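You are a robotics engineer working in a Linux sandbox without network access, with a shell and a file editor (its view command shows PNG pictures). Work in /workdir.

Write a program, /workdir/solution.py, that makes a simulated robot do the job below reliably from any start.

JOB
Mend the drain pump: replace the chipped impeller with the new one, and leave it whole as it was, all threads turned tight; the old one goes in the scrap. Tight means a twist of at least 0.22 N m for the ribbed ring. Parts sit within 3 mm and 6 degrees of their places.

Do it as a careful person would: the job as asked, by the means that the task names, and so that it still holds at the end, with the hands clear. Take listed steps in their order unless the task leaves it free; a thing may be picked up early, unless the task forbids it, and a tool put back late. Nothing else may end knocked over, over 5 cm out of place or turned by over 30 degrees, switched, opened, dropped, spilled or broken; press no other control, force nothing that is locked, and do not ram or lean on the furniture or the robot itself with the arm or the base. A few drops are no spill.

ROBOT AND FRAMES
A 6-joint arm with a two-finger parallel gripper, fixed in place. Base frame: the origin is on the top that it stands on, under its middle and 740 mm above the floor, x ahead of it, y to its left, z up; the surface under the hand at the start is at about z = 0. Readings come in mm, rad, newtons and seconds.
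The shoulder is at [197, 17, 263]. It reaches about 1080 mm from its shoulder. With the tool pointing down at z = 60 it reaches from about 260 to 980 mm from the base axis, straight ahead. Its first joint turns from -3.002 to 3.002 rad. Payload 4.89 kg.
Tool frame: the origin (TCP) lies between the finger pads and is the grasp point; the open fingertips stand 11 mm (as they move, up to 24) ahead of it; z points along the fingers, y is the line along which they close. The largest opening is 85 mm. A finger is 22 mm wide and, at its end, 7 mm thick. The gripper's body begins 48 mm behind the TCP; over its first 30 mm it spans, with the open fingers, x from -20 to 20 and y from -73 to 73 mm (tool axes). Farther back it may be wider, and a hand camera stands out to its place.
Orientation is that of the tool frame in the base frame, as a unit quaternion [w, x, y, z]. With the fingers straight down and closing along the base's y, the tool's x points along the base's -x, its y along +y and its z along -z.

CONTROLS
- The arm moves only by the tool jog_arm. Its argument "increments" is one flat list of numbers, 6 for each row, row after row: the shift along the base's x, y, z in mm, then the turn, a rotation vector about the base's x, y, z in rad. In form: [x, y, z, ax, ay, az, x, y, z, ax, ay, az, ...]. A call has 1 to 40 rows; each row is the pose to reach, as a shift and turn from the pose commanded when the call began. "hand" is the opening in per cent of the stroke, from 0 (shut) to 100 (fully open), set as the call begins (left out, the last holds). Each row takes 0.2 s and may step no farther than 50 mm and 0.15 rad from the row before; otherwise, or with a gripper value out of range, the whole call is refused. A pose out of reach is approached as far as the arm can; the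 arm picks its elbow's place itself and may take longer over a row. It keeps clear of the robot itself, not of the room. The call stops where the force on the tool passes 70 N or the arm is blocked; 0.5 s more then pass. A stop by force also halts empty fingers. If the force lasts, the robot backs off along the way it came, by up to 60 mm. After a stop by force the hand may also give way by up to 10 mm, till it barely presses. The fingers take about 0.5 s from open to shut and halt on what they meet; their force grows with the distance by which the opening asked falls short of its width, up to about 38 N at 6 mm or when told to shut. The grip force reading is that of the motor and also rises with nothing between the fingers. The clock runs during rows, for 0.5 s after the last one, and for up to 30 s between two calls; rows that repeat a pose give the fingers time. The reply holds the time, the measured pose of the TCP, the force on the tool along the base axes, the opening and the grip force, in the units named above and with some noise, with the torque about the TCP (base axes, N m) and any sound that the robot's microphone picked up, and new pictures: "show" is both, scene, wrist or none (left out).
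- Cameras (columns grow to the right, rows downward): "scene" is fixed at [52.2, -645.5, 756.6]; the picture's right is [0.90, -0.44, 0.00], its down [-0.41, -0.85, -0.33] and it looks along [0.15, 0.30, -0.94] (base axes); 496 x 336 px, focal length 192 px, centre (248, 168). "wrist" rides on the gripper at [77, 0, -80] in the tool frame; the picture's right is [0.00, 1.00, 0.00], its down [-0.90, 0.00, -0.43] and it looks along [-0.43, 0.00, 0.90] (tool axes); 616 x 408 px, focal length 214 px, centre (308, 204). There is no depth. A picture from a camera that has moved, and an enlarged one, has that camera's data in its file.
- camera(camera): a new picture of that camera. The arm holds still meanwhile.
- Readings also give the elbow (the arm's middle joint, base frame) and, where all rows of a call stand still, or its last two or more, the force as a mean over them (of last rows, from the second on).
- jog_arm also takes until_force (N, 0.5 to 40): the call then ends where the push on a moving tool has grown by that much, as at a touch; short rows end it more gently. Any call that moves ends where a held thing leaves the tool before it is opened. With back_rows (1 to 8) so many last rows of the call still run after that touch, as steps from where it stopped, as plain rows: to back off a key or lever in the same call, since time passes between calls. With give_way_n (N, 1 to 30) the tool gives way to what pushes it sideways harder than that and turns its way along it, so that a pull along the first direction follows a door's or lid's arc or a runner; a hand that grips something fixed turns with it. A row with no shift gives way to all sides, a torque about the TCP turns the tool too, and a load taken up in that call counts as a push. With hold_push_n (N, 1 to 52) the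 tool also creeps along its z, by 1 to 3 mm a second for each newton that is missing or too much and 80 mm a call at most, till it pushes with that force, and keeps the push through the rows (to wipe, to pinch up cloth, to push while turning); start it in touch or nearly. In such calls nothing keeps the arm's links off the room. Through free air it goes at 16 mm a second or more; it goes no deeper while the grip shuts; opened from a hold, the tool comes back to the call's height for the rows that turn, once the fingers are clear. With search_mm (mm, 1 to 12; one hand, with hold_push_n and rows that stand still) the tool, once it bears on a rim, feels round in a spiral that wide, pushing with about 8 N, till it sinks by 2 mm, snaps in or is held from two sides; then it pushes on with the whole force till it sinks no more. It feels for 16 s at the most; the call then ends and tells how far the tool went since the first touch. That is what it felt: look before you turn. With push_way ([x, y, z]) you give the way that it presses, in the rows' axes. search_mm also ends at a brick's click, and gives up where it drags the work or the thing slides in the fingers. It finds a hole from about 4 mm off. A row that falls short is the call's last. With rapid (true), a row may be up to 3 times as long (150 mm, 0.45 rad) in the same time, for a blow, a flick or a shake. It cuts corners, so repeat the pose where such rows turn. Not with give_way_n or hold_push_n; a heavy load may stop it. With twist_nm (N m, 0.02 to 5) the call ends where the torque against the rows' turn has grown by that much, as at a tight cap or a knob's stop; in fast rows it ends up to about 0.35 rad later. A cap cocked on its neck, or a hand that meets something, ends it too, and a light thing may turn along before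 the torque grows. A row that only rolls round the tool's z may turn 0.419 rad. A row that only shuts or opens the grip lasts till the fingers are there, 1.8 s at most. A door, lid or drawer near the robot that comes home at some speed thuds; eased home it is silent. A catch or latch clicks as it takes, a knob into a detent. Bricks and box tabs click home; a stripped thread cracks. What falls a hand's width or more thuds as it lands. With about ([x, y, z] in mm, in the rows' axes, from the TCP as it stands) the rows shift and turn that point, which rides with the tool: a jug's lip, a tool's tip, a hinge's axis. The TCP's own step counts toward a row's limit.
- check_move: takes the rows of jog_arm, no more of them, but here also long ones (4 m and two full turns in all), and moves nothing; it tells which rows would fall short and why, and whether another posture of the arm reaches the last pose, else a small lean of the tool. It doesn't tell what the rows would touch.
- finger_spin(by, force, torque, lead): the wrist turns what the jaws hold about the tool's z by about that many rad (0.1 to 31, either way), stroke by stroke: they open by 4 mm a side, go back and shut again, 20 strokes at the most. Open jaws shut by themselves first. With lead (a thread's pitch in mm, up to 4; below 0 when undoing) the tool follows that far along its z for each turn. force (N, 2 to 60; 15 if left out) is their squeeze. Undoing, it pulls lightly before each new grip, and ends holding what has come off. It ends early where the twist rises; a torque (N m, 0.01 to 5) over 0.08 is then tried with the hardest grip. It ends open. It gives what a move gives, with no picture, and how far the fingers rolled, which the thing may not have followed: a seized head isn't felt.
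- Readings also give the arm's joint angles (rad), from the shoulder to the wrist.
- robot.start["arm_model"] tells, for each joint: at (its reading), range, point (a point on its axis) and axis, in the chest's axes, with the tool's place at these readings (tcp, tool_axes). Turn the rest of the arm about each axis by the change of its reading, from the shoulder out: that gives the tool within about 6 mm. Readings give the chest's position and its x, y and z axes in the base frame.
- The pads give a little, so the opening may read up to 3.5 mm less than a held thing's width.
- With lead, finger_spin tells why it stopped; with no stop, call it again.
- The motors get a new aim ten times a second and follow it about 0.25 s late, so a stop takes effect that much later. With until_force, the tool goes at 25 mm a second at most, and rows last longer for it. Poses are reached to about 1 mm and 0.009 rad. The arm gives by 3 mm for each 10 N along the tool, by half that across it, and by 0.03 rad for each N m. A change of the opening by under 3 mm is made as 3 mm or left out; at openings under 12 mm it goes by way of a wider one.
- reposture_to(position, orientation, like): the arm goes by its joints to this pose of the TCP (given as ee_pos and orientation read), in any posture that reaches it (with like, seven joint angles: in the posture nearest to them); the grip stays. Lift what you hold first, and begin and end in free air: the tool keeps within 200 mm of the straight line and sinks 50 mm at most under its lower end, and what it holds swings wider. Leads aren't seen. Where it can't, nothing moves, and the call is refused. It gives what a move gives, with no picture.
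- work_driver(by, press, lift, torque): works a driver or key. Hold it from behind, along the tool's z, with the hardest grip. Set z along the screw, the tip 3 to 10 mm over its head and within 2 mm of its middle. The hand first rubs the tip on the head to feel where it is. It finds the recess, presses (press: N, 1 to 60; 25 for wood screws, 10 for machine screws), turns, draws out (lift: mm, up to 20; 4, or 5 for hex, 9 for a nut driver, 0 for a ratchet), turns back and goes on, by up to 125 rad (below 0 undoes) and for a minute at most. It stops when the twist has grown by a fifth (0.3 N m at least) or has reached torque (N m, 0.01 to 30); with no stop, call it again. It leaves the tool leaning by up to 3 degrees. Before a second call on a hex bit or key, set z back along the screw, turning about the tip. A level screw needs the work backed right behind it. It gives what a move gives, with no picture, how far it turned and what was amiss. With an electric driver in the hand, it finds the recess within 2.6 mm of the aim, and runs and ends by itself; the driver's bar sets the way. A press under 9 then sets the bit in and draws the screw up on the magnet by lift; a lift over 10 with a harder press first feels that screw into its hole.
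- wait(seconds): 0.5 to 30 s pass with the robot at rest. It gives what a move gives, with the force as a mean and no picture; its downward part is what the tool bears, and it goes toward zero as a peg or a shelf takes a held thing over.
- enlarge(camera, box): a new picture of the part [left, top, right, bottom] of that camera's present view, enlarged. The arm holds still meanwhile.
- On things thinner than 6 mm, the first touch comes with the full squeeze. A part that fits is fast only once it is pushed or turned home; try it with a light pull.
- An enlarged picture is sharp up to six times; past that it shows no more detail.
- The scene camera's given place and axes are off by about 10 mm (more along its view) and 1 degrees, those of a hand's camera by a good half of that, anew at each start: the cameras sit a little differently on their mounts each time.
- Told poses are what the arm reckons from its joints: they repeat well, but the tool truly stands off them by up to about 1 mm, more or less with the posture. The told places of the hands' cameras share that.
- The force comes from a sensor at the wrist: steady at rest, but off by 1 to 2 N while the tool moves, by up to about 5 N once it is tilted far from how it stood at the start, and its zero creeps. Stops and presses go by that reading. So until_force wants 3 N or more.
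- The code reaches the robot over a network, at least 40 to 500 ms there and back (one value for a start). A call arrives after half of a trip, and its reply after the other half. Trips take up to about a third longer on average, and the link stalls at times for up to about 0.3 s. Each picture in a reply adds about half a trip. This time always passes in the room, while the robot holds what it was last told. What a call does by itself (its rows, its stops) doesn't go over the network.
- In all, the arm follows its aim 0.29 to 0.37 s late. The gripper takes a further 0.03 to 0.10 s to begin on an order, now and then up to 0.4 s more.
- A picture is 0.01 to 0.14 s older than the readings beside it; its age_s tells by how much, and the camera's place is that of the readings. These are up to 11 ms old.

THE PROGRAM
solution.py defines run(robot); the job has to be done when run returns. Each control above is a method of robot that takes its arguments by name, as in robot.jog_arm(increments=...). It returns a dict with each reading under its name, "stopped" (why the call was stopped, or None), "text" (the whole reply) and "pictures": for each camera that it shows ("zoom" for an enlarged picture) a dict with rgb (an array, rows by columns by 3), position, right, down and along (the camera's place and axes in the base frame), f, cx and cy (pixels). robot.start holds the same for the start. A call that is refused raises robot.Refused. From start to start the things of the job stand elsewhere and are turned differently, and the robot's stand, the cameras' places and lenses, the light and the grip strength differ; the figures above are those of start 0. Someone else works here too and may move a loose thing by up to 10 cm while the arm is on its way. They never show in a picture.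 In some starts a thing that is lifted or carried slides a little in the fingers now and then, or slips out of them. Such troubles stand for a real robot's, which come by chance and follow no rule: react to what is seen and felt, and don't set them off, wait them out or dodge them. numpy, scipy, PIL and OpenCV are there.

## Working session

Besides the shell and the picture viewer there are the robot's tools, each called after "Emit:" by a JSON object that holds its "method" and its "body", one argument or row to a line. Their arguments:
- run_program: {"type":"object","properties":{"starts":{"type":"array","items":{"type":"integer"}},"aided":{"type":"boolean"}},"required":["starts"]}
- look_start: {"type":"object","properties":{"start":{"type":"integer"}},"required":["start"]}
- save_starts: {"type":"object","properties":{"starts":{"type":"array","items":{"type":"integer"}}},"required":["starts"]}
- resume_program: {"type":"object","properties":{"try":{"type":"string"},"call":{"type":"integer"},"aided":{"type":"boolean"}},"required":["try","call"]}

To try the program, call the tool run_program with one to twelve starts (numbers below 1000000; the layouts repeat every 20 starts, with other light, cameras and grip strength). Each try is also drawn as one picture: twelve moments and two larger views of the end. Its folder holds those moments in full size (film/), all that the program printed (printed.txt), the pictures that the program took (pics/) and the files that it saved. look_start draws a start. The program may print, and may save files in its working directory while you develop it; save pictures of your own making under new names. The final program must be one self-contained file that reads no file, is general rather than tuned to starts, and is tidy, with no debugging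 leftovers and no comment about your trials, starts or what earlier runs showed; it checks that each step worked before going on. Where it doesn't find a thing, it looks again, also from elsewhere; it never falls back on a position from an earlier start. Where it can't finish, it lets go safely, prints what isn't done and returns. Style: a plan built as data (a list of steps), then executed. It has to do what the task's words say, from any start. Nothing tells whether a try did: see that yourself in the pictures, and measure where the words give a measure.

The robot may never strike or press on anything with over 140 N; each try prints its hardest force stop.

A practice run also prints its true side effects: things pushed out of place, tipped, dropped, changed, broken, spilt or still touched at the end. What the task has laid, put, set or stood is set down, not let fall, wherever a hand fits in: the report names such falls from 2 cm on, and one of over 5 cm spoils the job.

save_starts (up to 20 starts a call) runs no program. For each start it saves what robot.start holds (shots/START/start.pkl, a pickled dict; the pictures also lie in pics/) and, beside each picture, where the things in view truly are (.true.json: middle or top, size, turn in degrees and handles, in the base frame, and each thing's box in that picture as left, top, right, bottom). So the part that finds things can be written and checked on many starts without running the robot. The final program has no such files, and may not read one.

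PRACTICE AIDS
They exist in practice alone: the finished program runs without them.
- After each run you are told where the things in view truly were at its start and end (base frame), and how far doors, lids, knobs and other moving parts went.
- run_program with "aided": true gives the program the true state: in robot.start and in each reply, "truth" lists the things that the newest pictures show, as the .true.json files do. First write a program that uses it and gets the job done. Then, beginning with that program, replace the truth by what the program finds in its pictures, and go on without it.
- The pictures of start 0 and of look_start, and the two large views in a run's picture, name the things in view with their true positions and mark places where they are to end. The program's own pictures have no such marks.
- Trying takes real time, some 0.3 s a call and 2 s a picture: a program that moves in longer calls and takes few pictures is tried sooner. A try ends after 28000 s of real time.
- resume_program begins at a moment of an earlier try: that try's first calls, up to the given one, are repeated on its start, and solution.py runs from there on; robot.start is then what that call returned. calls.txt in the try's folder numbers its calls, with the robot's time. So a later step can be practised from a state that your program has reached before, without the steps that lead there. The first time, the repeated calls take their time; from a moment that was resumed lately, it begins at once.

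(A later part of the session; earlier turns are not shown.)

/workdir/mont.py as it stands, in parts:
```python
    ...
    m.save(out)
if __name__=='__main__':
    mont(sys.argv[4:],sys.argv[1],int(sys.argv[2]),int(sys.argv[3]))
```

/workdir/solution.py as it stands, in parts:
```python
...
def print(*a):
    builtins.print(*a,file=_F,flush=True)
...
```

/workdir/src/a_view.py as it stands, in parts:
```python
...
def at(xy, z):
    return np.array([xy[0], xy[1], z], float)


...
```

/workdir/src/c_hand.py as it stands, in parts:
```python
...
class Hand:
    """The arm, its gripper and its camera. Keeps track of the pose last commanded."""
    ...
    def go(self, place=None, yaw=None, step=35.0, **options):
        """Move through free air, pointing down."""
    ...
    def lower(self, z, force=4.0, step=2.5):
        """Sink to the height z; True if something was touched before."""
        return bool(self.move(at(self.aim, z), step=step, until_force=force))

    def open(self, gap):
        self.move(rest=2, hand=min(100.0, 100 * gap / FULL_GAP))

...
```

```bash
cd /workdir && for s in 7 9 10 11; do echo == $s; cut -c1-150 runs/015_start$s/dev.txt | grep -v -E "survey|hover chipped|tray scrap|left chipped"; done
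```

```text
== 7
off [-0.36819595  0.34953383  0.        ] [ 1.52566814e+00  6.17620880e-01 -6.86660670e+00 -1.42027792e-02
  4.29652281e-03 -2.33536516e-03]
   28 hover pump housing seen c [ 254.6 -449.7  111. ] rel [ 0.5 -0.4 63.9] yaw -90.0 tilt 0 gap 85.1
palm 95.6
spin  [ 255.2 -449.   100.2] 72.0
spin  [ 255.  -449.5  100.1] 71.5
spin it has come off its thread and is still held [ 255.  -449.8  105.7] 57.3
   98 off ribbed ring seen c [ 254.6 -449.7   87. ] rel [ 0.1  0.3 18.7] yaw -87.0 tilt 0 gap 57.3
  101 lifted ribbed ring seen c [ 253.6 -449.7  171. ] rel [ 0.2  0.5 18.7] yaw -87.0 tilt 0 gap 57.3
  105 carried ribbed ring seen c [ 168.6 -302.7  171. ] rel [ 0.3  0.6 18.8] yaw -147.0 tilt 0 gap 57.3
  109 down ribbed ring seen c [ 168.6 -302.7   10. ] rel [ 0.2  0.6 18.3] yaw -147.0 tilt 0 gap 56.8
  116 hover pump housing seen c [ 254.6 -449.7  111. ] rel [-0.3  0.  78.9] yaw -90.0 tilt 0 gap 75.2
  119 gripped pump housing seen c [ 254.6 -449.7  111. ] rel [-0.1 -0.2 -0.7] yaw -90.0 tilt 0 gap 42.1
  121 lifted pump housing seen c [ 254.6 -448.7  161. ] rel [ 0.2  0.4 -0.8] yaw -90.0 tilt 0 gap 42.1
  124 carried pump housing seen c [  94.6 -392.7  161. ] rel [-0.   0.1 -0.8] yaw -90.0 tilt 1 gap 42.1
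  128 down pump housing seen c [  93.6 -392.7   33. ] rel [ 0.3 -0.1 -0.4] yaw -90.0 tilt 0 gap 42.1
  139 gripped chipped impeller seen c [ 254.6 -449.7   96. ] rel [ 0.6  0.2 26.1] yaw -90.0 tilt 0 gap 14.0
pull [np.float64(-11.0), np.float64(-19.4), np.float64(-19.7), np.float64(-0.2), np.float64(-0.4), np.float64(-0.9)]
  148 lifted chipped impeller seen c [ 254.6 -449.7  133. ] rel [ 0.6 -0.1 26.3] yaw -90.0 tilt 1 gap 14.0
  151 carried chipped impeller seen c [ 213.6 -784.7  134. ] rel [ 0.3  0.4 26.3] yaw -90.0 tilt 1 gap 14.0
  156 down chipped impeller seen c [ 213.6 -784.7   16. ] rel [ 0.3  0.9 26.2] yaw -90.0 tilt 0 gap 14.0
  167 hover new impeller seen c [ 319.6 -347.7   12. ] rel [ 0.2 -0.6 96. ] yaw 179.0 tilt 0 gap 34.7
  168 around new impeller seen c [ 319.6 -347.7   12. ] rel [ 0.2 -0.6 26. ] yaw 179.0 tilt 0 gap 34.7
  170 gripped new impeller seen c [ 319.6 -346.7   12. ] rel [ 0.2  0.4 25.9] yaw 179.0 tilt 0 gap 14.0
  172 lifted new impeller seen c [ 318.6 -346.7  134. ] rel [ 0.9 -0.2 26. ] yaw 179.0 tilt 0 gap 14.0
  174 carried new impeller seen c [ 254.6 -448.7  134. ] rel [ 0.2  0.6 26.2] yaw 179.0 tilt 0 gap 14.0
  176 over new impeller seen c [ 254.6 -449.7  119. ] rel [ 0.3 -0.2 25.9] yaw 179.0 tilt 0 gap 14.0
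first touch 136.8 [[135.0, 6.0], [133.0, 10.6], [131.0, 15.9], [128.9, 20.9], [125.6, 21.2], [121.7, 21.0], [119.8, 27.5]]
  189 pushed new impeller seen c [ 254.6 -449.7   96. ] rel [ 0.7  0.5 23.8] yaw 178.0 tilt 0 gap 14.0
  193 fitted new impeller seen c [ 254.6 -449.7   96. ] rel [-0.4 -1.  64.4] yaw 178.0 tilt 0 gap 34.7
  200 hover pump housing seen c [  90.6 -339.7   33. ] rel [ 2.7 51.7 69.5] yaw -88.0 tilt 0 gap 69.9
MOVED
  206 hover pump housing seen c [  90.6 -339.7   33. ] rel [ 1.1 30.8 69.2] yaw -88.0 tilt 0 gap 69.9
  209 around pump housing seen c [  90.6 -368.7   34. ] rel [ 0.4 -4.2  0.2] yaw -88.0 tilt 2 gap 72.5
MOVED
  218 hover pump housing seen c [  90.6 -390.7   33. ] rel [  0.2 -17.6  57.3] yaw -88.0 tilt 0 gap 69.9
MOVED
  220 gripped pump housing seen c [  90.6 -390.7   33. ] rel [  0.1 -17.5  57.3] yaw -88.0 tilt 0 gap 0.0
  222 lifted pump housing seen c [  90.6 -390.7   33. ] rel [  0.1 -17.5  57.3] yaw -88.0 tilt 0 gap 0.0
   STOP side stopped in row 6: the force on the tool passed its limit at 96 N (the readings are from after the st
  226 carried pump housing seen c [  90.6 -390.7   33. ] rel [165.6  57.5 126.4] yaw -88.0 tilt 0 gap 0.0
housing at [ 254.7 -449.5  132.8]
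  229 pushed pump housing seen c [  90.6 -390.7   33. ] rel [165.2  57.7  98.6] yaw -88.0 tilt 0 gap 0.0
  232 fitted pump housing seen c [  90.6 -390.7   33. ] rel [164.7  59.7 146.4] yaw -88.0 tilt 0 gap 70.8
  238 hover ribbed ring seen c [ 168.6 -303.7   10. ] rel [-0.4 -0.4 88.9] yaw -147.0 tilt 0 gap 78.9
  240 around ribbed ring seen c [ 168.6 -303.7   10. ] rel [-0.7 -0.3 19.2] yaw -147.0 tilt 0 gap 78.9
  242 gripped ribbed ring seen c [ 168.6 -302.7   10. ] rel [-0.6  0.6 19.1] yaw -147.0 tilt 0 gap 56.8
  244 lifted ribbed ring seen c [ 168.6 -302.7  166. ] rel [-0.4  0.5 19. ] yaw -147.0 tilt 0 gap 56.8
  246 carried ribbed ring seen c [ 254.6 -449.7  166. ] rel [ 0.1  0.1 18.7] yaw -147.0 tilt 0 gap 56.8
ring at [ 254.3 -449.6  101.1]
  253 pushed ribbed ring seen c [ 254.6 -449.7   82. ] rel [-0.3 -0.  19.1] yaw -147.0 tilt 0 gap 56.8
spin  [ 255.  -449.7   98.5] 71.3 4.503
spin  [ 255.4 -449.6   96.8] 71.3 4.503
spin the twist at the wrist rose to the torque asked for [ 254.6 -450.    96.3] 70.8 3.857
  326 end pump housing seen c [  90.6 -390.7   33. ] rel [164.1  58.8 147.2] yaw -88.0 tilt 0 gap 84.9
== 9
off [0.1634457  1.28480452 0.        ] [ 3.78245116e+00  9.63292681e-01  5.48017879e+00  6.64951334e-03
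 -5.89494125e-03 -5.22467420e-03]
   45 hover pump housing seen c [ 255.2 -548.7  111. ] rel [-0.2 -0.4 64. ] yaw -90.0 tilt 0 gap 85.3
palm 95.4
spin  [ 255.2 -549.5  101.6] 72.0
spin  [ 255.5 -548.7  101. ] 71.6
spin it has come off its thread and is still held [ 255.2 -549.3  105.2] 57.1
  121 off ribbed ring seen c [ 255.2 -548.7   87. ] rel [-0.4  0.4 18.2] yaw -89.0 tilt 0 gap 57.1
  126 lifted ribbed ring seen c [ 255.2 -547.7  172. ] rel [-0.9  0.4 18.3] yaw -89.0 tilt 0 gap 57.1
  132 carried ribbed ring seen c [ 284.2 -379.7  175. ] rel [-0.3  1.2 15.1] yaw -146.0 tilt 0 gap 56.7
  138 down ribbed ring seen c [ 284.2 -380.7   10. ] rel [-0.4  0.7 15.4] yaw -146.0 tilt 0 gap 56.7
  148 hover pump housing seen c [ 255.2 -548.7  111. ] rel [ 0.   0.5 79.1] yaw -90.0 tilt 0 gap 75.2
  154 gripped pump housing seen c [ 255.2 -547.7  111. ] rel [ 0.5  1.1 -0.7] yaw -90.0 tilt 0 gap 42.0
  158 lifted pump housing seen c [ 255.2 -547.7  161. ] rel [ 0.6  0.9 -1.3] yaw -90.0 tilt 0 gap 42.0
  163 carried pump housing seen c [ 169.2 -401.7  161. ] rel [ 0.5  0.6 -1.1] yaw -90.0 tilt 0 gap 42.0
  169 down pump housing seen c [ 169.2 -400.7   33. ] rel [ 0.   0.9 -0.8] yaw -90.0 tilt 0 gap 42.0
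  186 gripped chipped impeller seen c [ 255.2 -548.7   96. ] rel [ 0.7  0.6 26.2] yaw -90.0 tilt 0 gap 14.1
pull [np.float64(-9.7), np.float64(-13.9), np.float64(-1.1), np.float64(0.0), np.float64(-0.6), np.float64(-0.5)]
  199 lifted chipped impeller seen c [ 255.2 -547.7  133. ] rel [ 0.3  1.3 26.7] yaw -90.0 tilt 1 gap 14.1
  205 carried chipped impeller seen c [ 263.2 -881.7  134. ] rel [ 0.8  1.4 26.2] yaw -90.0 tilt 1 gap 14.1
  214 down chipped impeller seen c [ 263.2 -882.7   16. ] rel [ 0.3  0.5 26.1] yaw -90.0 tilt 0 gap 14.1
  230 hover new impeller seen c [ 278.2 -711.7   12. ] rel [ 0.4 -0.9 96. ] yaw -153.0 tilt 0 gap 34.9
  233 around new impeller seen c [ 278.2 -711.7   12. ] rel [ 0.1 -0.6 25.4] yaw -153.0 tilt 0 gap 34.9
  237 gripped new impeller seen c [ 278.2 -710.7   12. ] rel [ 0.3  0.4 25.5] yaw -154.0 tilt 0 gap 14.1
  240 lifted new impeller seen c [ 278.2 -710.7  135. ] rel [ 0.5  0.4 24.3] yaw -154.0 tilt 0 gap 14.1
  245 carried new impeller seen c [ 255.2 -547.7  134. ] rel [ 0.1  0.6 25.9] yaw -154.0 tilt 0 gap 14.1
  248 over new impeller seen c [ 255.2 -547.7  119. ] rel [ 0.1  0.9 26. ] yaw -154.0 tilt 0 gap 14.1
first touch 136.0 [[134.7, 5.8], [133.2, 9.5], [131.3, 14.1], [129.3, 19.5], [124.9, 19.6], [121.4, 21.1], [119.6, 25.4]]
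  267 pushed new impeller seen c [ 255.2 -548.7   96. ] rel [ 0.2  1.1 23.6] yaw -154.0 tilt 0 gap 14.1
  274 fitted new impeller seen c [ 255.2 -548.7   96. ] rel [-0.1 -1.  64. ] yaw -154.0 tilt 0 gap 34.9
  285 hover pump housing seen c [ 169.2 -400.7   33. ] rel [ 0.1 -0.8 69.6] yaw -90.0 tilt 0 gap 69.9
  288 around pump housing seen c [ 169.2 -400.7   33. ] rel [ 0.6 -0.9 -0.3] yaw -90.0 tilt 0 gap 69.9
  291 gripped pump housing seen c [ 168.2 -399.7   33. ] rel [ 1.   0.4 -0.5] yaw -90.0 tilt 0 gap 42.0
  295 lifted pump housing seen c [ 168.2 -398.7  161. ] rel [ 1.   1.3 -0.7] yaw -82.0 tilt 0 gap 41.6
  300 carried pump housing seen c [ 254.2 -546.7  161. ] rel [ 1.3  1.4 -1. ] yaw -82.0 tilt 0 gap 41.6
housing at [ 256.4 -548.9  110.4]
  310 pushed pump housing seen c [ 255.2 -548.7  111. ] rel [ 1.2  0.2 -0.6] yaw -82.0 tilt 0 gap 41.6
  314 fitted pump housing seen c [ 255.2 -548.7  111. ] rel [-1.3 -1.1 68.4] yaw -82.0 tilt 0 gap 70.3
  325 hover ribbed ring seen c [ 284.2 -380.7   10. ] rel [-1.4 -1.1 88.8] yaw -146.0 tilt 0 gap 78.3
  329 around ribbed ring seen c [ 284.2 -380.7   10. ] rel [ 0.5  0.2 18.6] yaw -146.0 tilt 0 gap 78.3
  333 gripped ribbed ring seen c [ 284.2 -380.7   10. ] rel [ 0.5  0.2 18.7] yaw -146.0 tilt 0 gap 56.7
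  336 lifted ribbed ring seen c [ 284.2 -380.7  166. ] rel [ 0.4  0.2 18.2] yaw -146.0 tilt 0 gap 56.7
  341 carried ribbed ring seen c [ 255.2 -547.7  166. ] rel [ 0.5  1.3 18.7] yaw -146.0 tilt 0 gap 56.7
ring at [ 255.7 -549.3  100.8]
  354 pushed ribbed ring seen c [ 255.2 -548.7   82. ] rel [ 0.6  0.7 18.8] yaw -146.0 tilt 0 gap 56.7
spin  [ 255.1 -548.9   98.5] 71.2 4.503
spin  [ 255.2 -549.4   96.2] 71.2 4.503
spin the twist at the wrist rose to the torque asked for [ 255.2 -549.2   97.1] 71.2 3.735
  433 end pump housing seen c [ 255.2 -548.7  111. ] rel [-0.3 -0.1 68.7] yaw -82.0 tilt 0 gap 85.3
== 10
off [ 0.0382153  -0.42067389  0.        ] [-7.42064196e+00 -1.44338015e+00  4.95015326e+00 -1.40824858e-03
 -7.36283659e-03 -4.77793863e-03]
   29 hover pump housing seen c [ 305.  -450.4  111. ] rel [-0.1 -0.9 63.4] yaw -90.0 tilt 0 gap 85.0
palm 95.5
spin  [ 305.1 -450.   100.2] 72.2
spin  [ 304.9 -450.5  100.4] 71.8
spin it has come off its thread and is still held [ 304.8 -450.1  105.7] 57.3
  100 off ribbed ring seen c [ 305.  -450.4   87. ] rel [ 0.2 -0.4 18.7] yaw -88.0 tilt 0 gap 57.3
  103 lifted ribbed ring seen c [ 305.  -450.4  171. ] rel [ 0.1 -0.4 19. ] yaw -88.0 tilt 0 gap 57.3
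  106 carried ribbed ring seen c [ 220.  -304.4  171. ] rel [-0.6 -0.8 18.8] yaw -147.0 tilt 0 gap 57.3
  111 down ribbed ring seen c [ 219.  -304.4   10. ] rel [ 0.2 -1.  19. ] yaw -147.0 tilt 0 gap 57.3
  118 hover pump housing seen c [ 305.  -450.4  111. ] rel [ 0.5  0.3 78.9] yaw -90.0 tilt 0 gap 75.3
  121 gripped pump housing seen c [ 305.  -451.4  111. ] rel [ 0.2 -0.6 -1.4] yaw -90.0 tilt 0 gap 42.1
  124 lifted pump housing seen c [ 305.  -450.4  161. ] rel [ 0.2 -0.1 -1.1] yaw -90.0 tilt 0 gap 42.1
  126 carried pump housing seen c [ 145.  -394.4  161. ] rel [-0.  -0.5 -1.2] yaw -90.0 tilt 0 gap 42.1
  130 down pump housing seen c [ 145.  -394.4   33. ] rel [-0.  -0.4 -1.8] yaw -97.0 tilt 0 gap 41.7
  142 gripped chipped impeller seen c [ 305.  -450.4   96. ] rel [-0.  -0.4 25.8] yaw -90.0 tilt 0 gap 14.0
pull [np.float64(-13.1), np.float64(-17.8), np.float64(-9.3), np.float64(-0.6), np.float64(-1.1), np.float64(-0.4)]
  151 lifted chipped impeller seen c [ 305.  -450.4  134. ] rel [-0.  -0.3 26. ] yaw -90.0 tilt 0 gap 14.0
  155 carried chipped impeller seen c [ 236.  -790.4  135. ] rel [-0.1 -0.7 25.2] yaw -90.0 tilt 0 gap 14.0
  159 down chipped impeller seen c [ 236.  -790.4   16. ] rel [-0.5 -0.2 25.7] yaw -90.0 tilt 0 gap 14.0
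  170 hover new impeller seen c [ 157.  -589.4   12. ] rel [ 0.9  0.1 96. ] yaw -3.0 tilt 0 gap 34.7
  171 around new impeller seen c [ 157.  -589.4   12. ] rel [ 0.6 -0.2 25.7] yaw -3.0 tilt 0 gap 34.7
  173 gripped new impeller seen c [ 157.  -589.4   12. ] rel [ 0.6 -0.3 25.7] yaw -3.0 tilt 0 gap 14.0
  175 lifted new impeller seen c [ 157.  -589.4  134. ] rel [ 0.7 -0.6 25.6] yaw -3.0 tilt 0 gap 14.0
  178 carried new impeller seen c [ 304.  -451.4  134. ] rel [ 1.3 -0.7 25.8] yaw -3.0 tilt 0 gap 14.0
  179 over new impeller seen c [ 304.  -450.4  119. ] rel [ 1.2 -0.1 25.9] yaw -3.0 tilt 0 gap 14.0
first touch 136.3 [[134.5, 7.0], [132.8, 12.2], [130.3, 15.0], [127.5, 17.0], [123.1, 17.0], [121.5, 23.3], [120.1, 29.8]]
  193 pushed new impeller seen c [ 305.  -450.4   96. ] rel [ 0.8  0.  24.1] yaw -3.0 tilt 0 gap 14.0
  197 fitted new impeller seen c [ 305.  -450.4   96. ] rel [-0.3  0.1 64.2] yaw -3.0 tilt 0 gap 34.7
  204 hover pump housing seen c [ 145.  -394.4   33. ] rel [-0.5 -0.1 68.4] yaw -98.0 tilt 0 gap 69.4
  205 around pump housing seen c [ 145.  -394.4   33. ] rel [-0.6 -0.3 -0.9] yaw -98.0 tilt 0 gap 69.4
  207 gripped pump housing seen c [ 145.  -394.4   33. ] rel [-0.6 -0.5 -0.9] yaw -98.0 tilt 0 gap 41.7
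  209 lifted pump housing seen c [ 145.  -394.4  161. ] rel [-0.4 -0.2 -1.1] yaw -98.0 tilt 0 gap 41.7
  212 carried pump housing seen c [ 305.  -450.4  161. ] rel [-0.1 -0.1 -1.5] yaw -98.0 tilt 0 gap 41.7
housing at [ 304.8 -450.6  110. ]
  218 pushed pump housing seen c [ 305.  -450.4  111. ] rel [-0.2  0.2 -1. ] yaw -98.0 tilt 0 gap 41.7
  221 fitted pump housing seen c [ 305.  -450.4  111. ] rel [-0.5  0.3 69.5] yaw -98.0 tilt 0 gap 70.6
  227 hover ribbed ring seen c [ 219.  -304.4   10. ] rel [-0.1 -0.2 89.2] yaw -147.0 tilt 0 gap 78.4
  228 around ribbed ring seen c [ 219.  -304.4   10. ] rel [ 0.1 -0.3 19. ] yaw -147.0 tilt 0 gap 78.4
  230 gripped ribbed ring seen c [ 219.  -304.4   10. ] rel [-0.  -0.5 19.1] yaw -147.0 tilt 0 gap 56.9
  232 lifted ribbed ring seen c [ 219.  -303.4  166. ] rel [-0.2  0.3 19. ] yaw -147.0 tilt 0 gap 56.9
  235 carried ribbed ring seen c [ 305.  -450.4  166. ] rel [ 0.1 -0.1 19.3] yaw -147.0 tilt 0 gap 56.9
ring at [ 304.7 -450.1  101.4]
  242 pushed ribbed ring seen c [ 305.  -450.4   82. ] rel [-0.3 -0.3 19.4] yaw -147.0 tilt 0 gap 56.9
spin  [ 305.  -449.9   99. ] 71.4 4.503
spin  [ 304.1 -450.3   95.9] 71.4 4.503
spin the twist at the wrist rose to the torque asked for [ 304.4 -450.5   96.8] 71.4 3.438
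  316 end pump housing seen c [ 305.  -450.4  111. ] rel [ 0.5  0.1 68.9] yaw -98.0 tilt 0 gap 85.0
== 11
off [ 0.7892971  -0.89065468  0.        ] [-7.04047762e-01  1.05256212e+00  7.02244014e+00  8.17114835e-03
 -3.36472391e-03  7.36143323e-05]
   35 hover pump housing seen c [ 305.8 -500.9  111. ] rel [-0.2 -0.  64. ] yaw -90.0 tilt 0 gap 85.2
palm 96.3
spin  [ 306.1 -499.7  102.8] 71.6
spin  [ 305.9 -500.   100.5] 71.6
spin it has come off its thread and is still held [ 305.8 -499.9  106.3] 57.1
  108 off ribbed ring seen c [ 305.8 -500.9   87. ] rel [ 0.9 -0.6 19.3] yaw -89.0 tilt 0 gap 57.1
  111 lifted ribbed ring seen c [ 305.8 -501.9  171. ] rel [ 1.  -0.7 19.4] yaw -89.0 tilt 0 gap 57.1
  116 carried ribbed ring seen c [ 334.8 -334.9  170. ] rel [-0.  -1.2 20.1] yaw -148.0 tilt 0 gap 57.1
  121 down ribbed ring seen c [ 334.8 -334.9   10. ] rel [ 0.1 -1.1 19.4] yaw -148.0 tilt 0 gap 57.1
  129 hover pump housing seen c [ 305.8 -500.9  111. ] rel [-0.3 -0.  79.2] yaw -90.0 tilt 0 gap 75.7
  134 gripped pump housing seen c [ 305.8 -500.9  111. ] rel [-0.1 -0.6 -0.7] yaw -90.0 tilt 0 gap 42.0
  136 lifted pump housing seen c [ 305.8 -500.9  161. ] rel [-0.4 -0.7 -0.9] yaw -90.0 tilt 0 gap 42.0
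  140 carried pump housing seen c [ 220.8 -354.9  161. ] rel [-0.6 -1.1 -1.4] yaw -90.0 tilt 0 gap 42.0
  145 down pump housing seen c [ 220.8 -354.9   33. ] rel [-0.6 -1.  -0.9] yaw -90.0 tilt 0 gap 42.0
  158 gripped chipped impeller seen c [ 305.8 -500.9   96. ] rel [-0.  -0.8 25.5] yaw -90.0 tilt 0 gap 13.9
pull [np.float64(-12.8), np.float64(-13.9), np.float64(-10.8), np.float64(-0.6), np.float64(-0.4), np.float64(-0.6)]
  169 lifted chipped impeller seen c [ 305.8 -501.9  134. ] rel [-0.3 -1.2 25.7] yaw -90.0 tilt 0 gap 13.9
  174 carried chipped impeller seen c [ 361.8 -855.9  134. ] rel [ 0.7 -1.2 26. ] yaw -90.0 tilt 0 gap 13.9
  181 down chipped impeller seen c [ 361.8 -855.9   16. ] rel [ 0.9 -0.3 25.5] yaw -90.0 tilt 0 gap 13.9
  194 hover new impeller seen c [ 426.8 -552.9   12. ] rel [-0.2 -0.1 95.6] yaw 150.0 tilt 0 gap 34.9
  196 around new impeller seen c [ 426.8 -552.9   12. ] rel [-0.1  0.1 26.1] yaw 150.0 tilt 0 gap 34.9
  199 gripped new impeller seen c [ 426.8 -552.9   12. ] rel [-0.1  0.1 26.4] yaw 150.0 tilt 0 gap 13.9
  202 lifted new impeller seen c [ 426.8 -551.9  134. ] rel [ 0.1  0.4 26. ] yaw 150.0 tilt 0 gap 13.9
  207 carried new impeller seen c [ 304.8 -500.9  134. ] rel [ 1.  -0.4 26.4] yaw -120.0 tilt 0 gap 13.9
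  209 over new impeller seen c [ 304.8 -501.9  119. ] rel [ 1.  -1.2 25.9] yaw -120.0 tilt 0 gap 13.9
first touch 135.2 [[134.4, 5.5], [131.4, 8.3], [128.9, 11.8], [125.7, 11.7], [121.9, 12.2], [121.8, 23.9], [120.7, 29.5]]
  224 pushed new impeller seen c [ 305.8 -500.9   96. ] rel [ 0.6 -0.4 24.7] yaw -120.0 tilt 0 gap 13.9
  230 fitted new impeller seen c [ 305.8 -500.9   96. ] rel [-0.5 -0.2 65. ] yaw -120.0 tilt 0 gap 34.9
  240 hover pump housing seen c [ 220.8 -354.9   33. ] rel [-0.3 -0.1 69. ] yaw -90.0 tilt 0 gap 70.0
  242 around pump housing seen c [ 220.8 -354.9   33. ] rel [ 0.6 -0.1 -1. ] yaw -90.0 tilt 0 gap 70.0
  244 gripped pump housing seen c [ 220.8 -354.9   33. ] rel [ 0.5 -0.3 -0.9] yaw -90.0 tilt 0 gap 42.0
  247 lifted pump housing seen c [ 219.8 -355.9  161. ] rel [ 1.2 -1.2 -1.1] yaw -90.0 tilt 0 gap 42.0
  250 carried pump housing seen c [ 304.8 -501.9  161. ] rel [ 1.1 -1.1 -1.1] yaw -90.0 tilt 0 gap 42.0
housing at [ 306.2 -500.7  110. ]
  258 pushed pump housing seen c [ 305.8 -501.9  111. ] rel [ 0.4 -1.2 -1. ] yaw -90.0 tilt 0 gap 42.0
  262 fitted pump housing seen c [ 305.8 -501.9  111. ] rel [-0.1 -0.8 69. ] yaw -90.0 tilt 0 gap 70.0
  270 hover ribbed ring seen c [ 334.8 -334.9   10. ] rel [-0.8 -0.2 88.9] yaw -148.0 tilt 0 gap 78.0
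  272 around ribbed ring seen c [ 334.8 -334.9   10. ] rel [-0.2  0.4 18.9] yaw -148.0 tilt 0 gap 78.0
  275 gripped ribbed ring seen c [ 334.8 -335.9   10. ] rel [-0.3 -0.7 19.2] yaw -148.0 tilt 0 gap 57.1
  278 lifted ribbed ring seen c [ 334.8 -335.9  166. ] rel [-0.5 -1.2 18.8] yaw -148.0 tilt 0 gap 57.1
  281 carried ribbed ring seen c [ 305.8 -501.9  166. ] rel [-0.4 -1.1 19.5] yaw -148.0 tilt 0 gap 57.1
ring at [ 305.7 -501.3  126.4]
  290 pushed ribbed ring seen c [ 305.8 -501.9  107. ] rel [-0.1 -0.6 19.4] yaw -148.0 tilt 1 gap 57.1
spin the grip shut on nothing [ 306.  -500.7  122.2] 42.0 4.014
  318 end pump housing seen c [ 305.8 -500.9  111. ] rel [ 0.   0.8 68.7] yaw -99.0 tilt 0 gap 85.2
```

```bash
cd /workdir && for s in 0 2 3 4 8 12; do echo == $s; grep -E "MOVED|STOP|TROUBLE|first touch|housing at|ring at|off \[|pull" -B0 runs/015_start$s/dev.txt | cut -c1-200; grep -B1 MOVED runs/015_start$s/dev.txt | grep -v MOVED;  done; ls runs/015_start5/pics runs/015_start6/pics
```

```text
== 0
off [-0.62746576 -1.39611977  0.        ] [-3.80479994e+00 -2.69974584e+00  1.07097507e-01  4.43676678e-03
--
pull [np.float64(-11.8), np.float64(-17.4), np.float64(-17.2), np.float64(-0.2), np.float64(-0.6), np.float64(-1.0)]
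--
first touch 136.7 [[135.4, 5.7], [133.9, 12.7], [132.6, 18.2], [130.5, 22.3], [127.5, 24.1], [123.7, 23.9], [121.6, 28.8], [120.8, 36.3]]
--
housing at [ 254.9 -601.3  110.3]
--
ring at [ 254.4 -600.8  101.6]
== 2
off [-0.03373062 -0.50292514  0.        ] [-2.16867563 -0.83982497 -0.34805758 -0.00779647  0.00542502 -0.00441969]
--
pull [np.float64(-12.8), np.float64(-21.3), np.float64(-6.2), np.float64(0.3), np.float64(-0.1), np.float64(-0.2)]
--
first touch 136.8 [[136.4, 5.3], [134.3, 10.7], [131.7, 15.3], [129.5, 20.1], [125.5, 20.1], [122.2, 21.3], [120.7, 27.6]]
--
housing at [ 204.7 -551.2  110.8]
--
MOVED
--
ring at [ 204.4 -550.5  101.3]
  271 around ribbed ring seen c [ 144.  -370.5   10. ] rel [90.1 12.3 19.1] yaw -148.0 tilt 0 gap 78.9
== 3
off [-1.14409524  0.60878205  0.        ] [ 3.72493988e+00 -1.17218809e+00  1.08459123e+01  4.33296491e-04
--
pull [np.float64(-13.1), np.float64(-17.9), np.float64(-19.0), np.float64(-0.3), np.float64(-0.3), np.float64(0.3)]
--
first touch 136.5 [[135.0, 5.4], [133.2, 8.8], [130.8, 13.4], [128.1, 17.8], [124.2, 18.1], [121.7, 21.0], [120.0, 28.7]]
--
housing at [ 254.1 -499.6  110.3]
--
ring at [ 253.8 -499.9  101.6]
== 4
off [-0.11238781  0.36631003  0.        ] [ 2.86746713e+00  3.36123380e+00 -3.12869512e-01  5.31876878e-03
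--
pull [np.float64(-10.6), np.float64(-0.7), np.float64(-14.2), np.float64(-15.0), np.float64(-0.3), np.float64(-1.3)]
--
first touch 136.2 [[135.3, 4.1], [132.8, 8.2], [131.2, 12.7], [129.1, 17.6], [125.0, 17.8], [121.7, 21.7], [121.7, 30.4], [120.1, 37.4]]
--
housing at [ 305.1 -449.8  110.8]
--
ring at [ 304.7 -450.1  101.2]
== 8
off [-0.46964357 -1.093268    0.        ] [ 1.36577233e+00 -3.99292708e+00 -9.96980333e-01 -4.78073838e-03
--
pull [np.float64(-9.0), np.float64(-9.2), np.float64(-2.9), np.float64(-0.2), np.float64(-0.1), np.float64(-0.1)]
--
first touch 136.8 [[134.8, 6.3], [133.2, 12.1], [131.5, 18.0], [129.6, 23.2], [126.0, 23.7], [121.9, 24.0], [120.7, 30.1]]
--
housing at [ 304.  -501.   109.6]
--
ring at [ 304.4 -501.4  105.1]
== 12
off [-0.63129338  0.90254585  0.        ] [ 4.89874615e+00  1.88393867e+00  1.14715154e+00 -8.72223322e-03
--
pull [np.float64(-9.0), np.float64(-9.5), np.float64(-5.0), np.float64(-0.6), np.float64(-0.6), np.float64(-0.5)]
--
MOVED
--
first touch 135.6 [[134.7, 5.1], [132.8, 8.4], [130.2, 12.9], [126.2, 12.6], [121.7, 13.5], [121.7, 21.7], [120.4, 28.3]]
--
housing at [ 304.3 -549.2  110.6]
--
ring at [ 304.9 -549.6  100.9]
  179 around new impeller seen c [ 200.4 -633.1   12. ] rel [  3.7 -98.7  24.7] yaw -146.0 tilt 0 gap 34.6
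runs/015_start5/pics:
000_scene.json
000_scene.png
000_wrist.json
000_wrist.png
007_wrist.json
007_wrist.png
008_zoom.json
008_zoom.png

runs/015_start6/pics:
000_scene.json
000_scene.png
000_wrist.json
000_wrist.png
005_wrist.json
005_wrist.png
006_zoom.json
006_zoom.png
```

```bash
cd /workdir && cat > showlog.py <<'E'
import pickle,sys,cv2,numpy as np
def load(run): return pickle.load(open(f'runs/{run}/log.pkl','rb'))
def sheet(ims,labels,cols,out,w=400):
    t=[]
    for im,l in zip(ims,labels):
        im=cv2.resize(im,(w,int(w*im.shape[0]/im.shape[1])),interpolation=cv2.INTER_AREA).copy()
        cv2.putText(im,l,(3,12),0,0.42,(255,255,0),1); t.append(im)
    H=max(i.shape[0] for i in t); t=[np.pad(i,((0,H-i.shape[0]),(0,0),(0,0))) for i in t]
    while len(t)%cols: t.append(np.zeros_like(t[0]))
    cv2.imwrite(out,np.vstack([np.hstack(t[i:i+cols]) for i in range(0,len(t),cols)])[...,::-1])
if __name__=='__main__':
    L=[e for e in load(sys.argv[1]) if sys.argv[2] in e['name']]
    sheet([e['pic']['rgb'] for e in L],[e['label']+' '+e['name'] for e in L],4,'/tmp/s.png')
E
python3 showlog.py 015_start9 housing; cp /tmp/s.png /tmp/s1.png; python3 showlog.py 015_start9 impeller;  cp /tmp/s.png /tmp/s2.png; python3 showlog.py 015_start9 ring;  cp /tmp/s.png /tmp/s3.png
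```

```text
(no output)
```

View /tmp/s1.png

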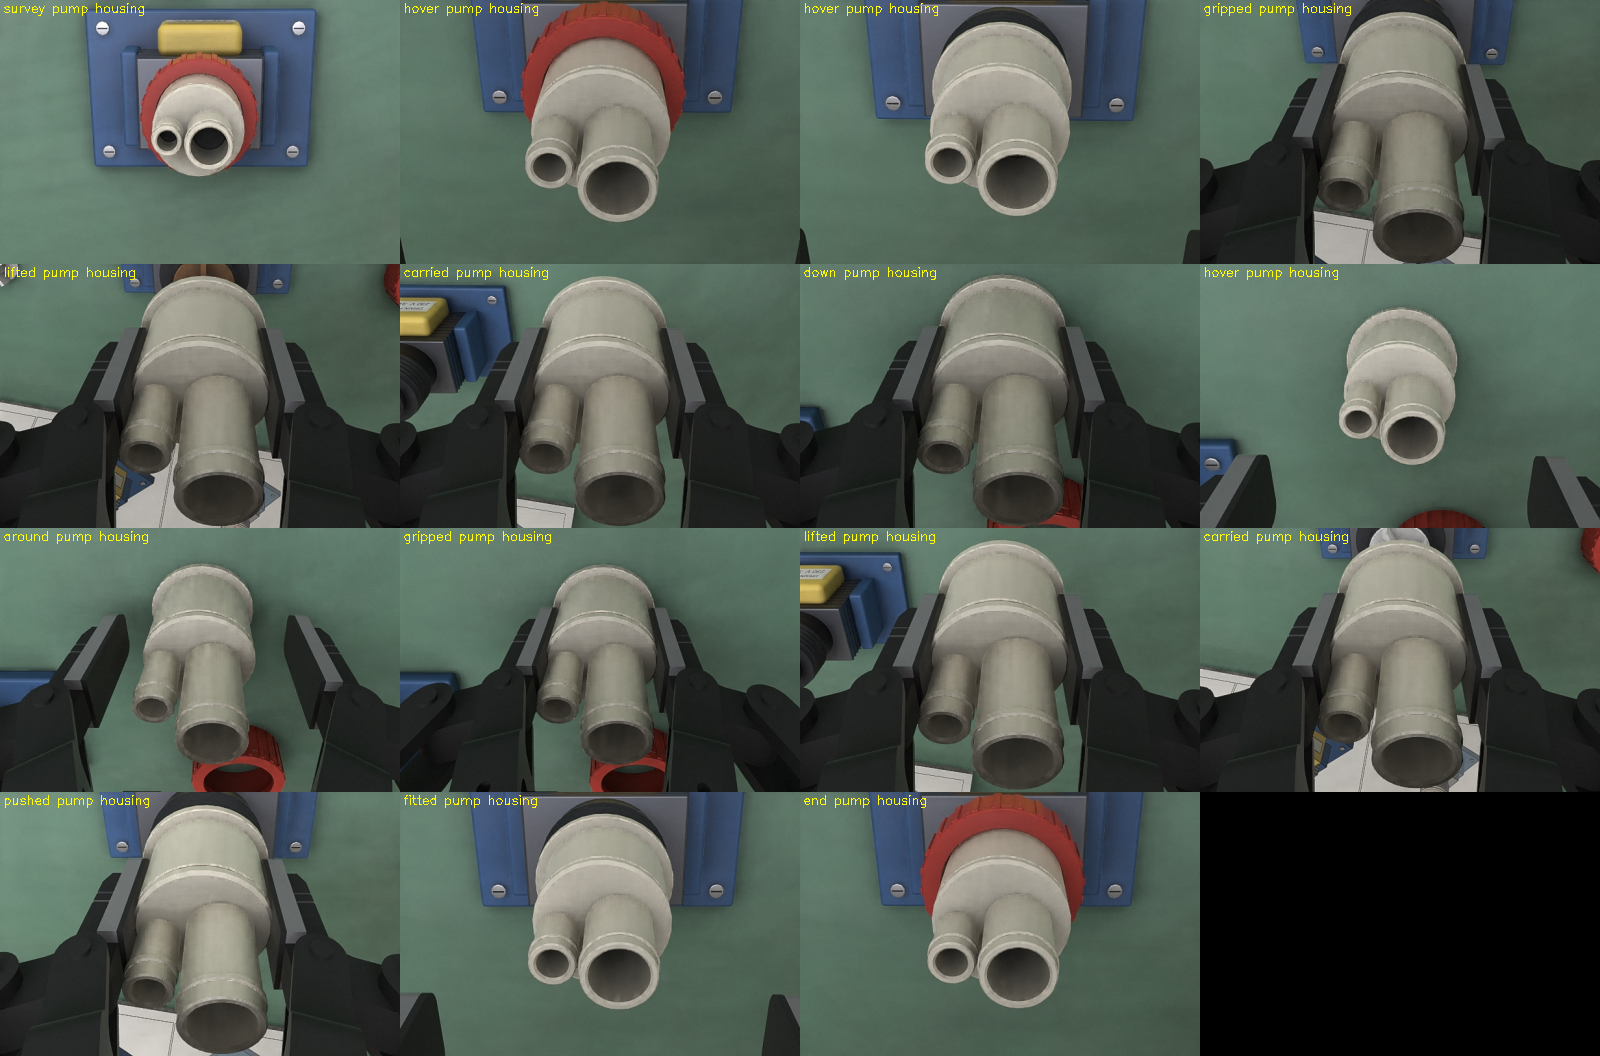

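View /tmp/s2.png

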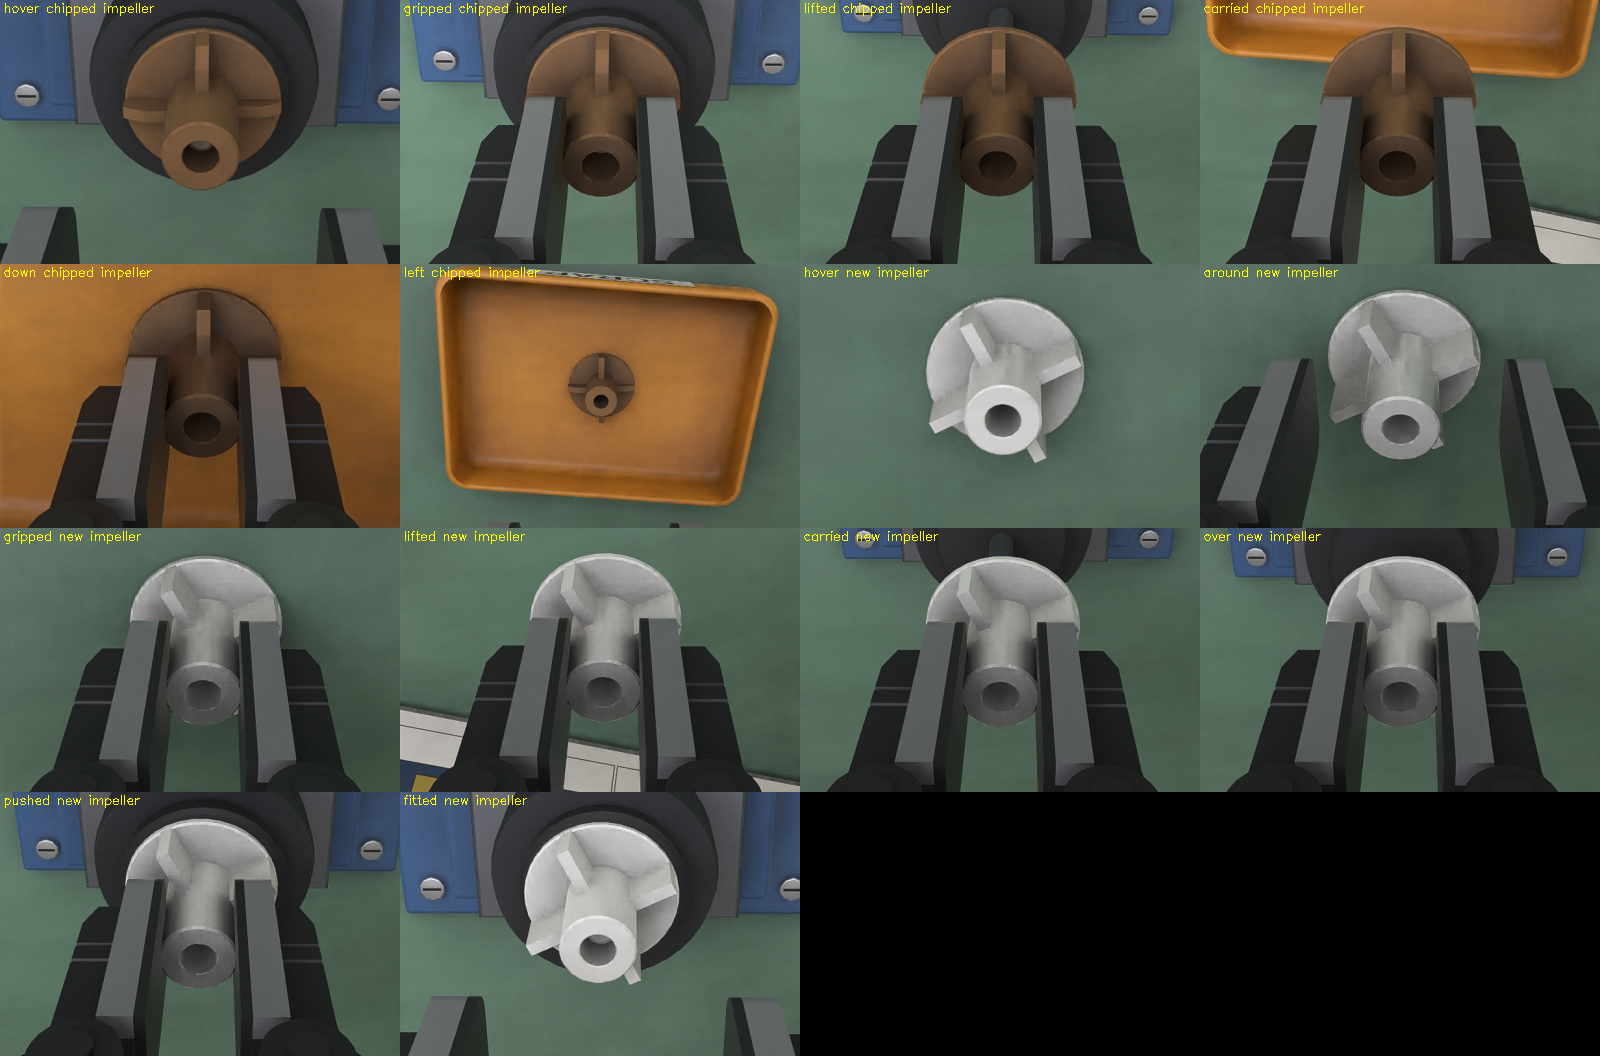

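View /tmp/s3.png

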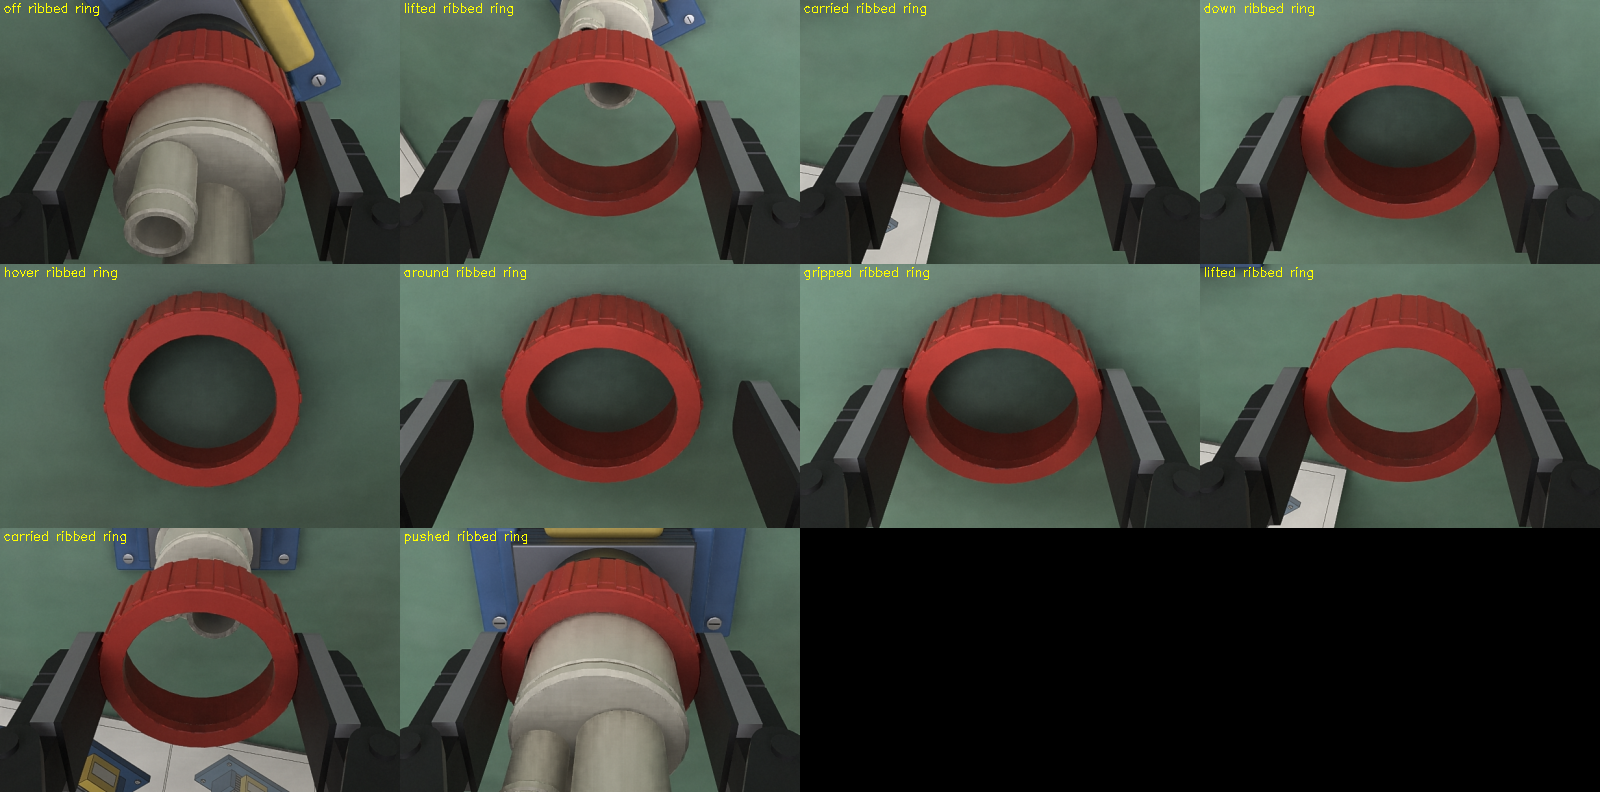

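```bash
cd /workdir && grep -n -i -E "short|reach" runs/015_start7/calls.txt | cut -c1-420 | head -8; cat > src/x_reach.py <<'E'

def run(robot):
    h=Hand(robot); F=open('dev.txt','w')
    h.go(at(h.aim,400)); h.go([255,-500,400],0); h.go([255,-500,250])
    r=robot.check_move(increments=[0,0,-20,0,0,0]); print({k:v for k,v in r.items() if k!='pictures'},file=F)
    r=robot.check_move(increments=[-165,160,0,0,0,0,-165,160,-220,0,0,0]); print({k:v for k,v in r.items() if k!='pictures'},file=F)
    print(robot.start['arm_model'],file=F)
    for z in (32,190):
      for yaw in (0,-1.57):
        print('z',z,'yaw',yaw,file=F)
        for y in range(-100,-501,-50):
            row=''
            for x in range(-100,451,50):
                d=np.array([x,y,z])-h.aim
                r=robot.check_move(increments=[d[0],d[1],0,0,0,yaw,*map(float,d),0,0,yaw])
                row+=' X' if 'short' in r['text'] and 'no row' not in r['text'].lower() and 'none' not in r['text'].lower() else ' .'
            print(y,row,file=F,flush=True)
E
cat src/a_view.py src/c_hand.py src/x_reach.py > solution.py
```

```text
(no output)
```

Emit:
{"method": "run_program", "body": {
  "starts": [7],
  "aided": true
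}}

```text
start 7: the program ran to its end; ended at 28 s after 437 calls; force stops 0; side effects: none; picture: runs/016_start7/film.png
truly, at the start (base frame, mm): new impeller middle [320.0, -348.0, 12.0], turned 179.0 degrees; pump housing middle [255.0, -450.0, 111.0], turned -90.0 degrees; ribbed ring middle [255.0, -450.0, 76.0], turned -90.0 degrees; scrap top [214.0, -785.0, 4.0], turned -90.0 degrees; drain pump leaflet middle [502.0, -441.0, 133.0], turned -95.0 degrees; scrap tray middle [214.0, -785.0, 13.0], turned -90.0 degrees
truly, at the end (base frame, mm): new impeller middle [320.0, -348.0, 12.0], turned 179.0 degrees; pump housing middle [255.0, -450.0, 111.0], turned -90.0 degrees; ribbed ring middle [255.0, -450.0, 76.0], turned -90.0 degrees; scrap top [214.0, -785.0, 4.0], turned -90.0 degrees; drain pump leaflet middle [502.0, -441.0, 133.0], turned -95.0 degrees; scrap tray middle [214.0, -785.0, 13.0], turned -90.0 degrees
```

```bash
cd /workdir && cat runs/016_start7/dev.txt | cut -c1-1500; sed -n 150,185p runs/015_start7/calls.txt | cut -c1-250
```

```text
{'stopped': None, 'text': 'every row is in reach', 'every row is in reach': '', 'truth': [{'name': 'new impeller', 'centre': [320.0, -348.0, 12.0], 'size': [32.0, 32.0, 24.0], 'yaw': 179.0, 'tilt': 0, 'foot_top_z': [0.0, 24.0]}, {'name': 'pump housing', 'centre': [255.0, -450.0, 111.0], 'size': [49.0, 49.0, 66.0], 'yaw': -90.0, 'tilt': 0, 'foot_top_z': [78.0, 144.0]}, {'name': 'ribbed ring', 'centre': [255.0, -450.0, 76.0], 'size': [58.0, 58.0, 20.0], 'yaw': -90.0, 'tilt': 0, 'foot_top_z': [66.0, 86.0]}, {'name': 'scrap', 'top': [214.0, -785.0, 4.0], 'size': [134.0, 94.0], 'yaw': -90.0}, {'name': 'drain pump leaflet', 'centre': [502.0, -441.0, 133.0], 'size': [420.0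, 193.0, 265.0], 'yaw': -95.0, 'tilt': 0, 'foot_top_z': [0.0, 265.0]}, {'name': 'scrap tray', 'centre': [214.0, -785.0, 13.0], 'size': [140.0, 100.0, 26.0], 'yaw': -90.0, 'tilt': 0, 'foot_top_z': [0.0, 26.0]}]}
{'stopped': None, 'text': "would fall short: row 2 (row 2: the arm would meet the robot's body; short by 184.0 mm and 0.0 rad; no clear posture reaches the last pose from here; it does with the tool turned by [-0.192, 0.192, 0.0] rad about the base axes)", 'would fall short': "row 2 (row 2: the arm would meet the robot's body; short by 184.0 mm and 0.0 rad; no clear posture reaches the last pose from here; it does with the tool turned by [-0.192, 0.192, 0.0] rad about the base axes)", 'truth': [{'name': 'new impeller', 'centre': [320.0, -348.0, 12.0], 'size': [32.0, 32.0, 24.0], 'yaw': 179.0, 'tilt': 0, 'foot_top_z': [0.0, 24.0]}, {'name': 'pump housing', 'centre': [255.0, -450.0, 111.0], 'size': [49.0, 49.0, 66.0], 'yaw': -90.0, 'tilt': 0, 'foot_top_z': [78.0, 144.0]}, {'name': 'ribbed ring', 'centre': [255.0, -450.0, 76.0], 'size': [58.0, 58.0, 20.0], 'yaw': -90.0, 'tilt': 0, 'foot_top_z': [66.0, 86.0]}, {'name': 'scrap', 'top': [214.0, -785.0, 4.0], 'size': [134.0, 94.0], 'yaw': -90.0}, {'name': 'drain pump leaflet', 'centre': [502.0, -441.0, 133.0], 'size': [420.0, 193.0, 265.0], 'yaw': -95.0, 'tilt': 0, 'foot_top_z': [0.0, 265.0]}, {'name': 'scrap tray', 'centre': [214.0, -785.0, 13.0], 'size': [140.0, 100.0, 26.0], 'yaw': -90.0, 'tilt': 0, 'foot_top_z': [0.0, 26.0]}]}
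{'at': [-1.5331, 0.02321, 0.0, 1.91131, 1.93452, 1.5708, -1.5331], 'range': [[-2.96706, 2.96706], [-1.65806, 1.95477], [0.0, 0.0], [0.03491, 2.86234], [-1.15192, 4.76475], [-2.96706, 2.96706], [-3.05433, 3.05433]], 'point': [[60.0, 0.0, 0.0], [197.9, 5.2, 0.0], [197.9, 5.2, 0.0], [67.4, -9.6, 424.9], [81.1, -375.7, 285.4], [208.1, -370.9, 285.4], [211.8, -470.8, 185.4]], 'axis': [[0.0, 0.0, 1.0], [0.9993, 0.0376, 0.0], [0.0, 0.0, 0.0], [0.9993, 0.0376, 0.0], [-0.9993, -0.0376, 0.0], [-0.0376, 0.9993, 0.0001], [0.0, 0.0001, -1.0]], 'slides': [False, False, False, False, False, False, False], 'tcp': [211.8, -470.8, 43.4], 'tool_axes': [[-1.0, 0.0001, 0.0], [0.0001, 1.0, 0.0001], [0.0, 0.0001, -1.0]]}
z 32 yaw 0
-100  X X X X X X X X X . . .
-150  X X X X X X X X . . . .
-200  X X X X X X X X . . . .
-250  X X X X X X . . . . . .
-300  X X X X . . . . . . . .
-350  X X X X . . . . . . . .
-400  X X X X . . . . . . . .
-450  X X X X . . . . . . . .
-500  X X X . . . . . . . . .
z 32 yaw -1.57
-100  X X X X X X X X X . . .
-150  X X X X X X X X . . . .
-200  X X X X X X X X . . . .
-250  X X X X X X . . . . . .
-300  X X X X . . . . . . . .
-350  X X X X . . . . . . . .
-400  X X X X . . . . . . . .
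-450  X X X X . . . . . . . .
-500  X X X . . . . . . . . .
z 190 yaw 0
-100  X X X X X X X . . . . .
-150  X X X X X X X . . . . .
-200  X X X . X . . . . . . .
-250  X X X . . . . . . . . .
-300  X X X X . . . . . . . .
-350  X X X X . . . . . . . .
-400  X X X X . . . . . . . .
-450  X X X . . . . . . . . .
-500  X X . . . . . . . . . .
z 190 yaw -1.57
-100  X X X X X X X X . . . .
-150  X X X X X X X . . . . .
-200  X X X . X X . . . . . .
-250  X X X . . . . . . . . .
-300  X X X X . . . . . . . .
-350  X X X X . . . . . . . .
-400  X X X X . . . . . . . .
-450  X X X . . . . . . . . .
-500  X X . . . . . . . . . .
150 199.9 s enlarge
151 200.8 s jog_arm
152 201.7 s jog_arm
153 202.6 s jog_arm
154 203.4 s jog_arm
155 204.7 s jog_arm
156 205.6 s jog_arm
157 206.5 s jog_arm
158 206.6 s camera
159 206.6 s enlarge
160 207.8 s jog_arm
161 209.3 s jog_arm
162 209.3 s camera
163 209.4 s enlarge
164 210.3 s jog_arm
165 211.2 s jog_arm
166 212.1 s jog_arm
167 213.2 s jog_arm
168 214.1 s jog_arm
169 215.0 s jog_arm
170 216.3 s jog_arm
171 217.2 s jog_arm
172 218.0 s jog_arm
173 218.1 s camera
174 218.2 s enlarge
175 220.1 s jog_arm
176 220.2 s camera
177 220.3 s enlarge
178 221.2 s jog_arm
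179 222.1 s jog_arm
180 222.1 s camera
181 222.2 s enlarge
182 224.3 s jog_arm
183 225.6 s jog_arm
184 225.6 s camera
185 225.7 s enlarge
```

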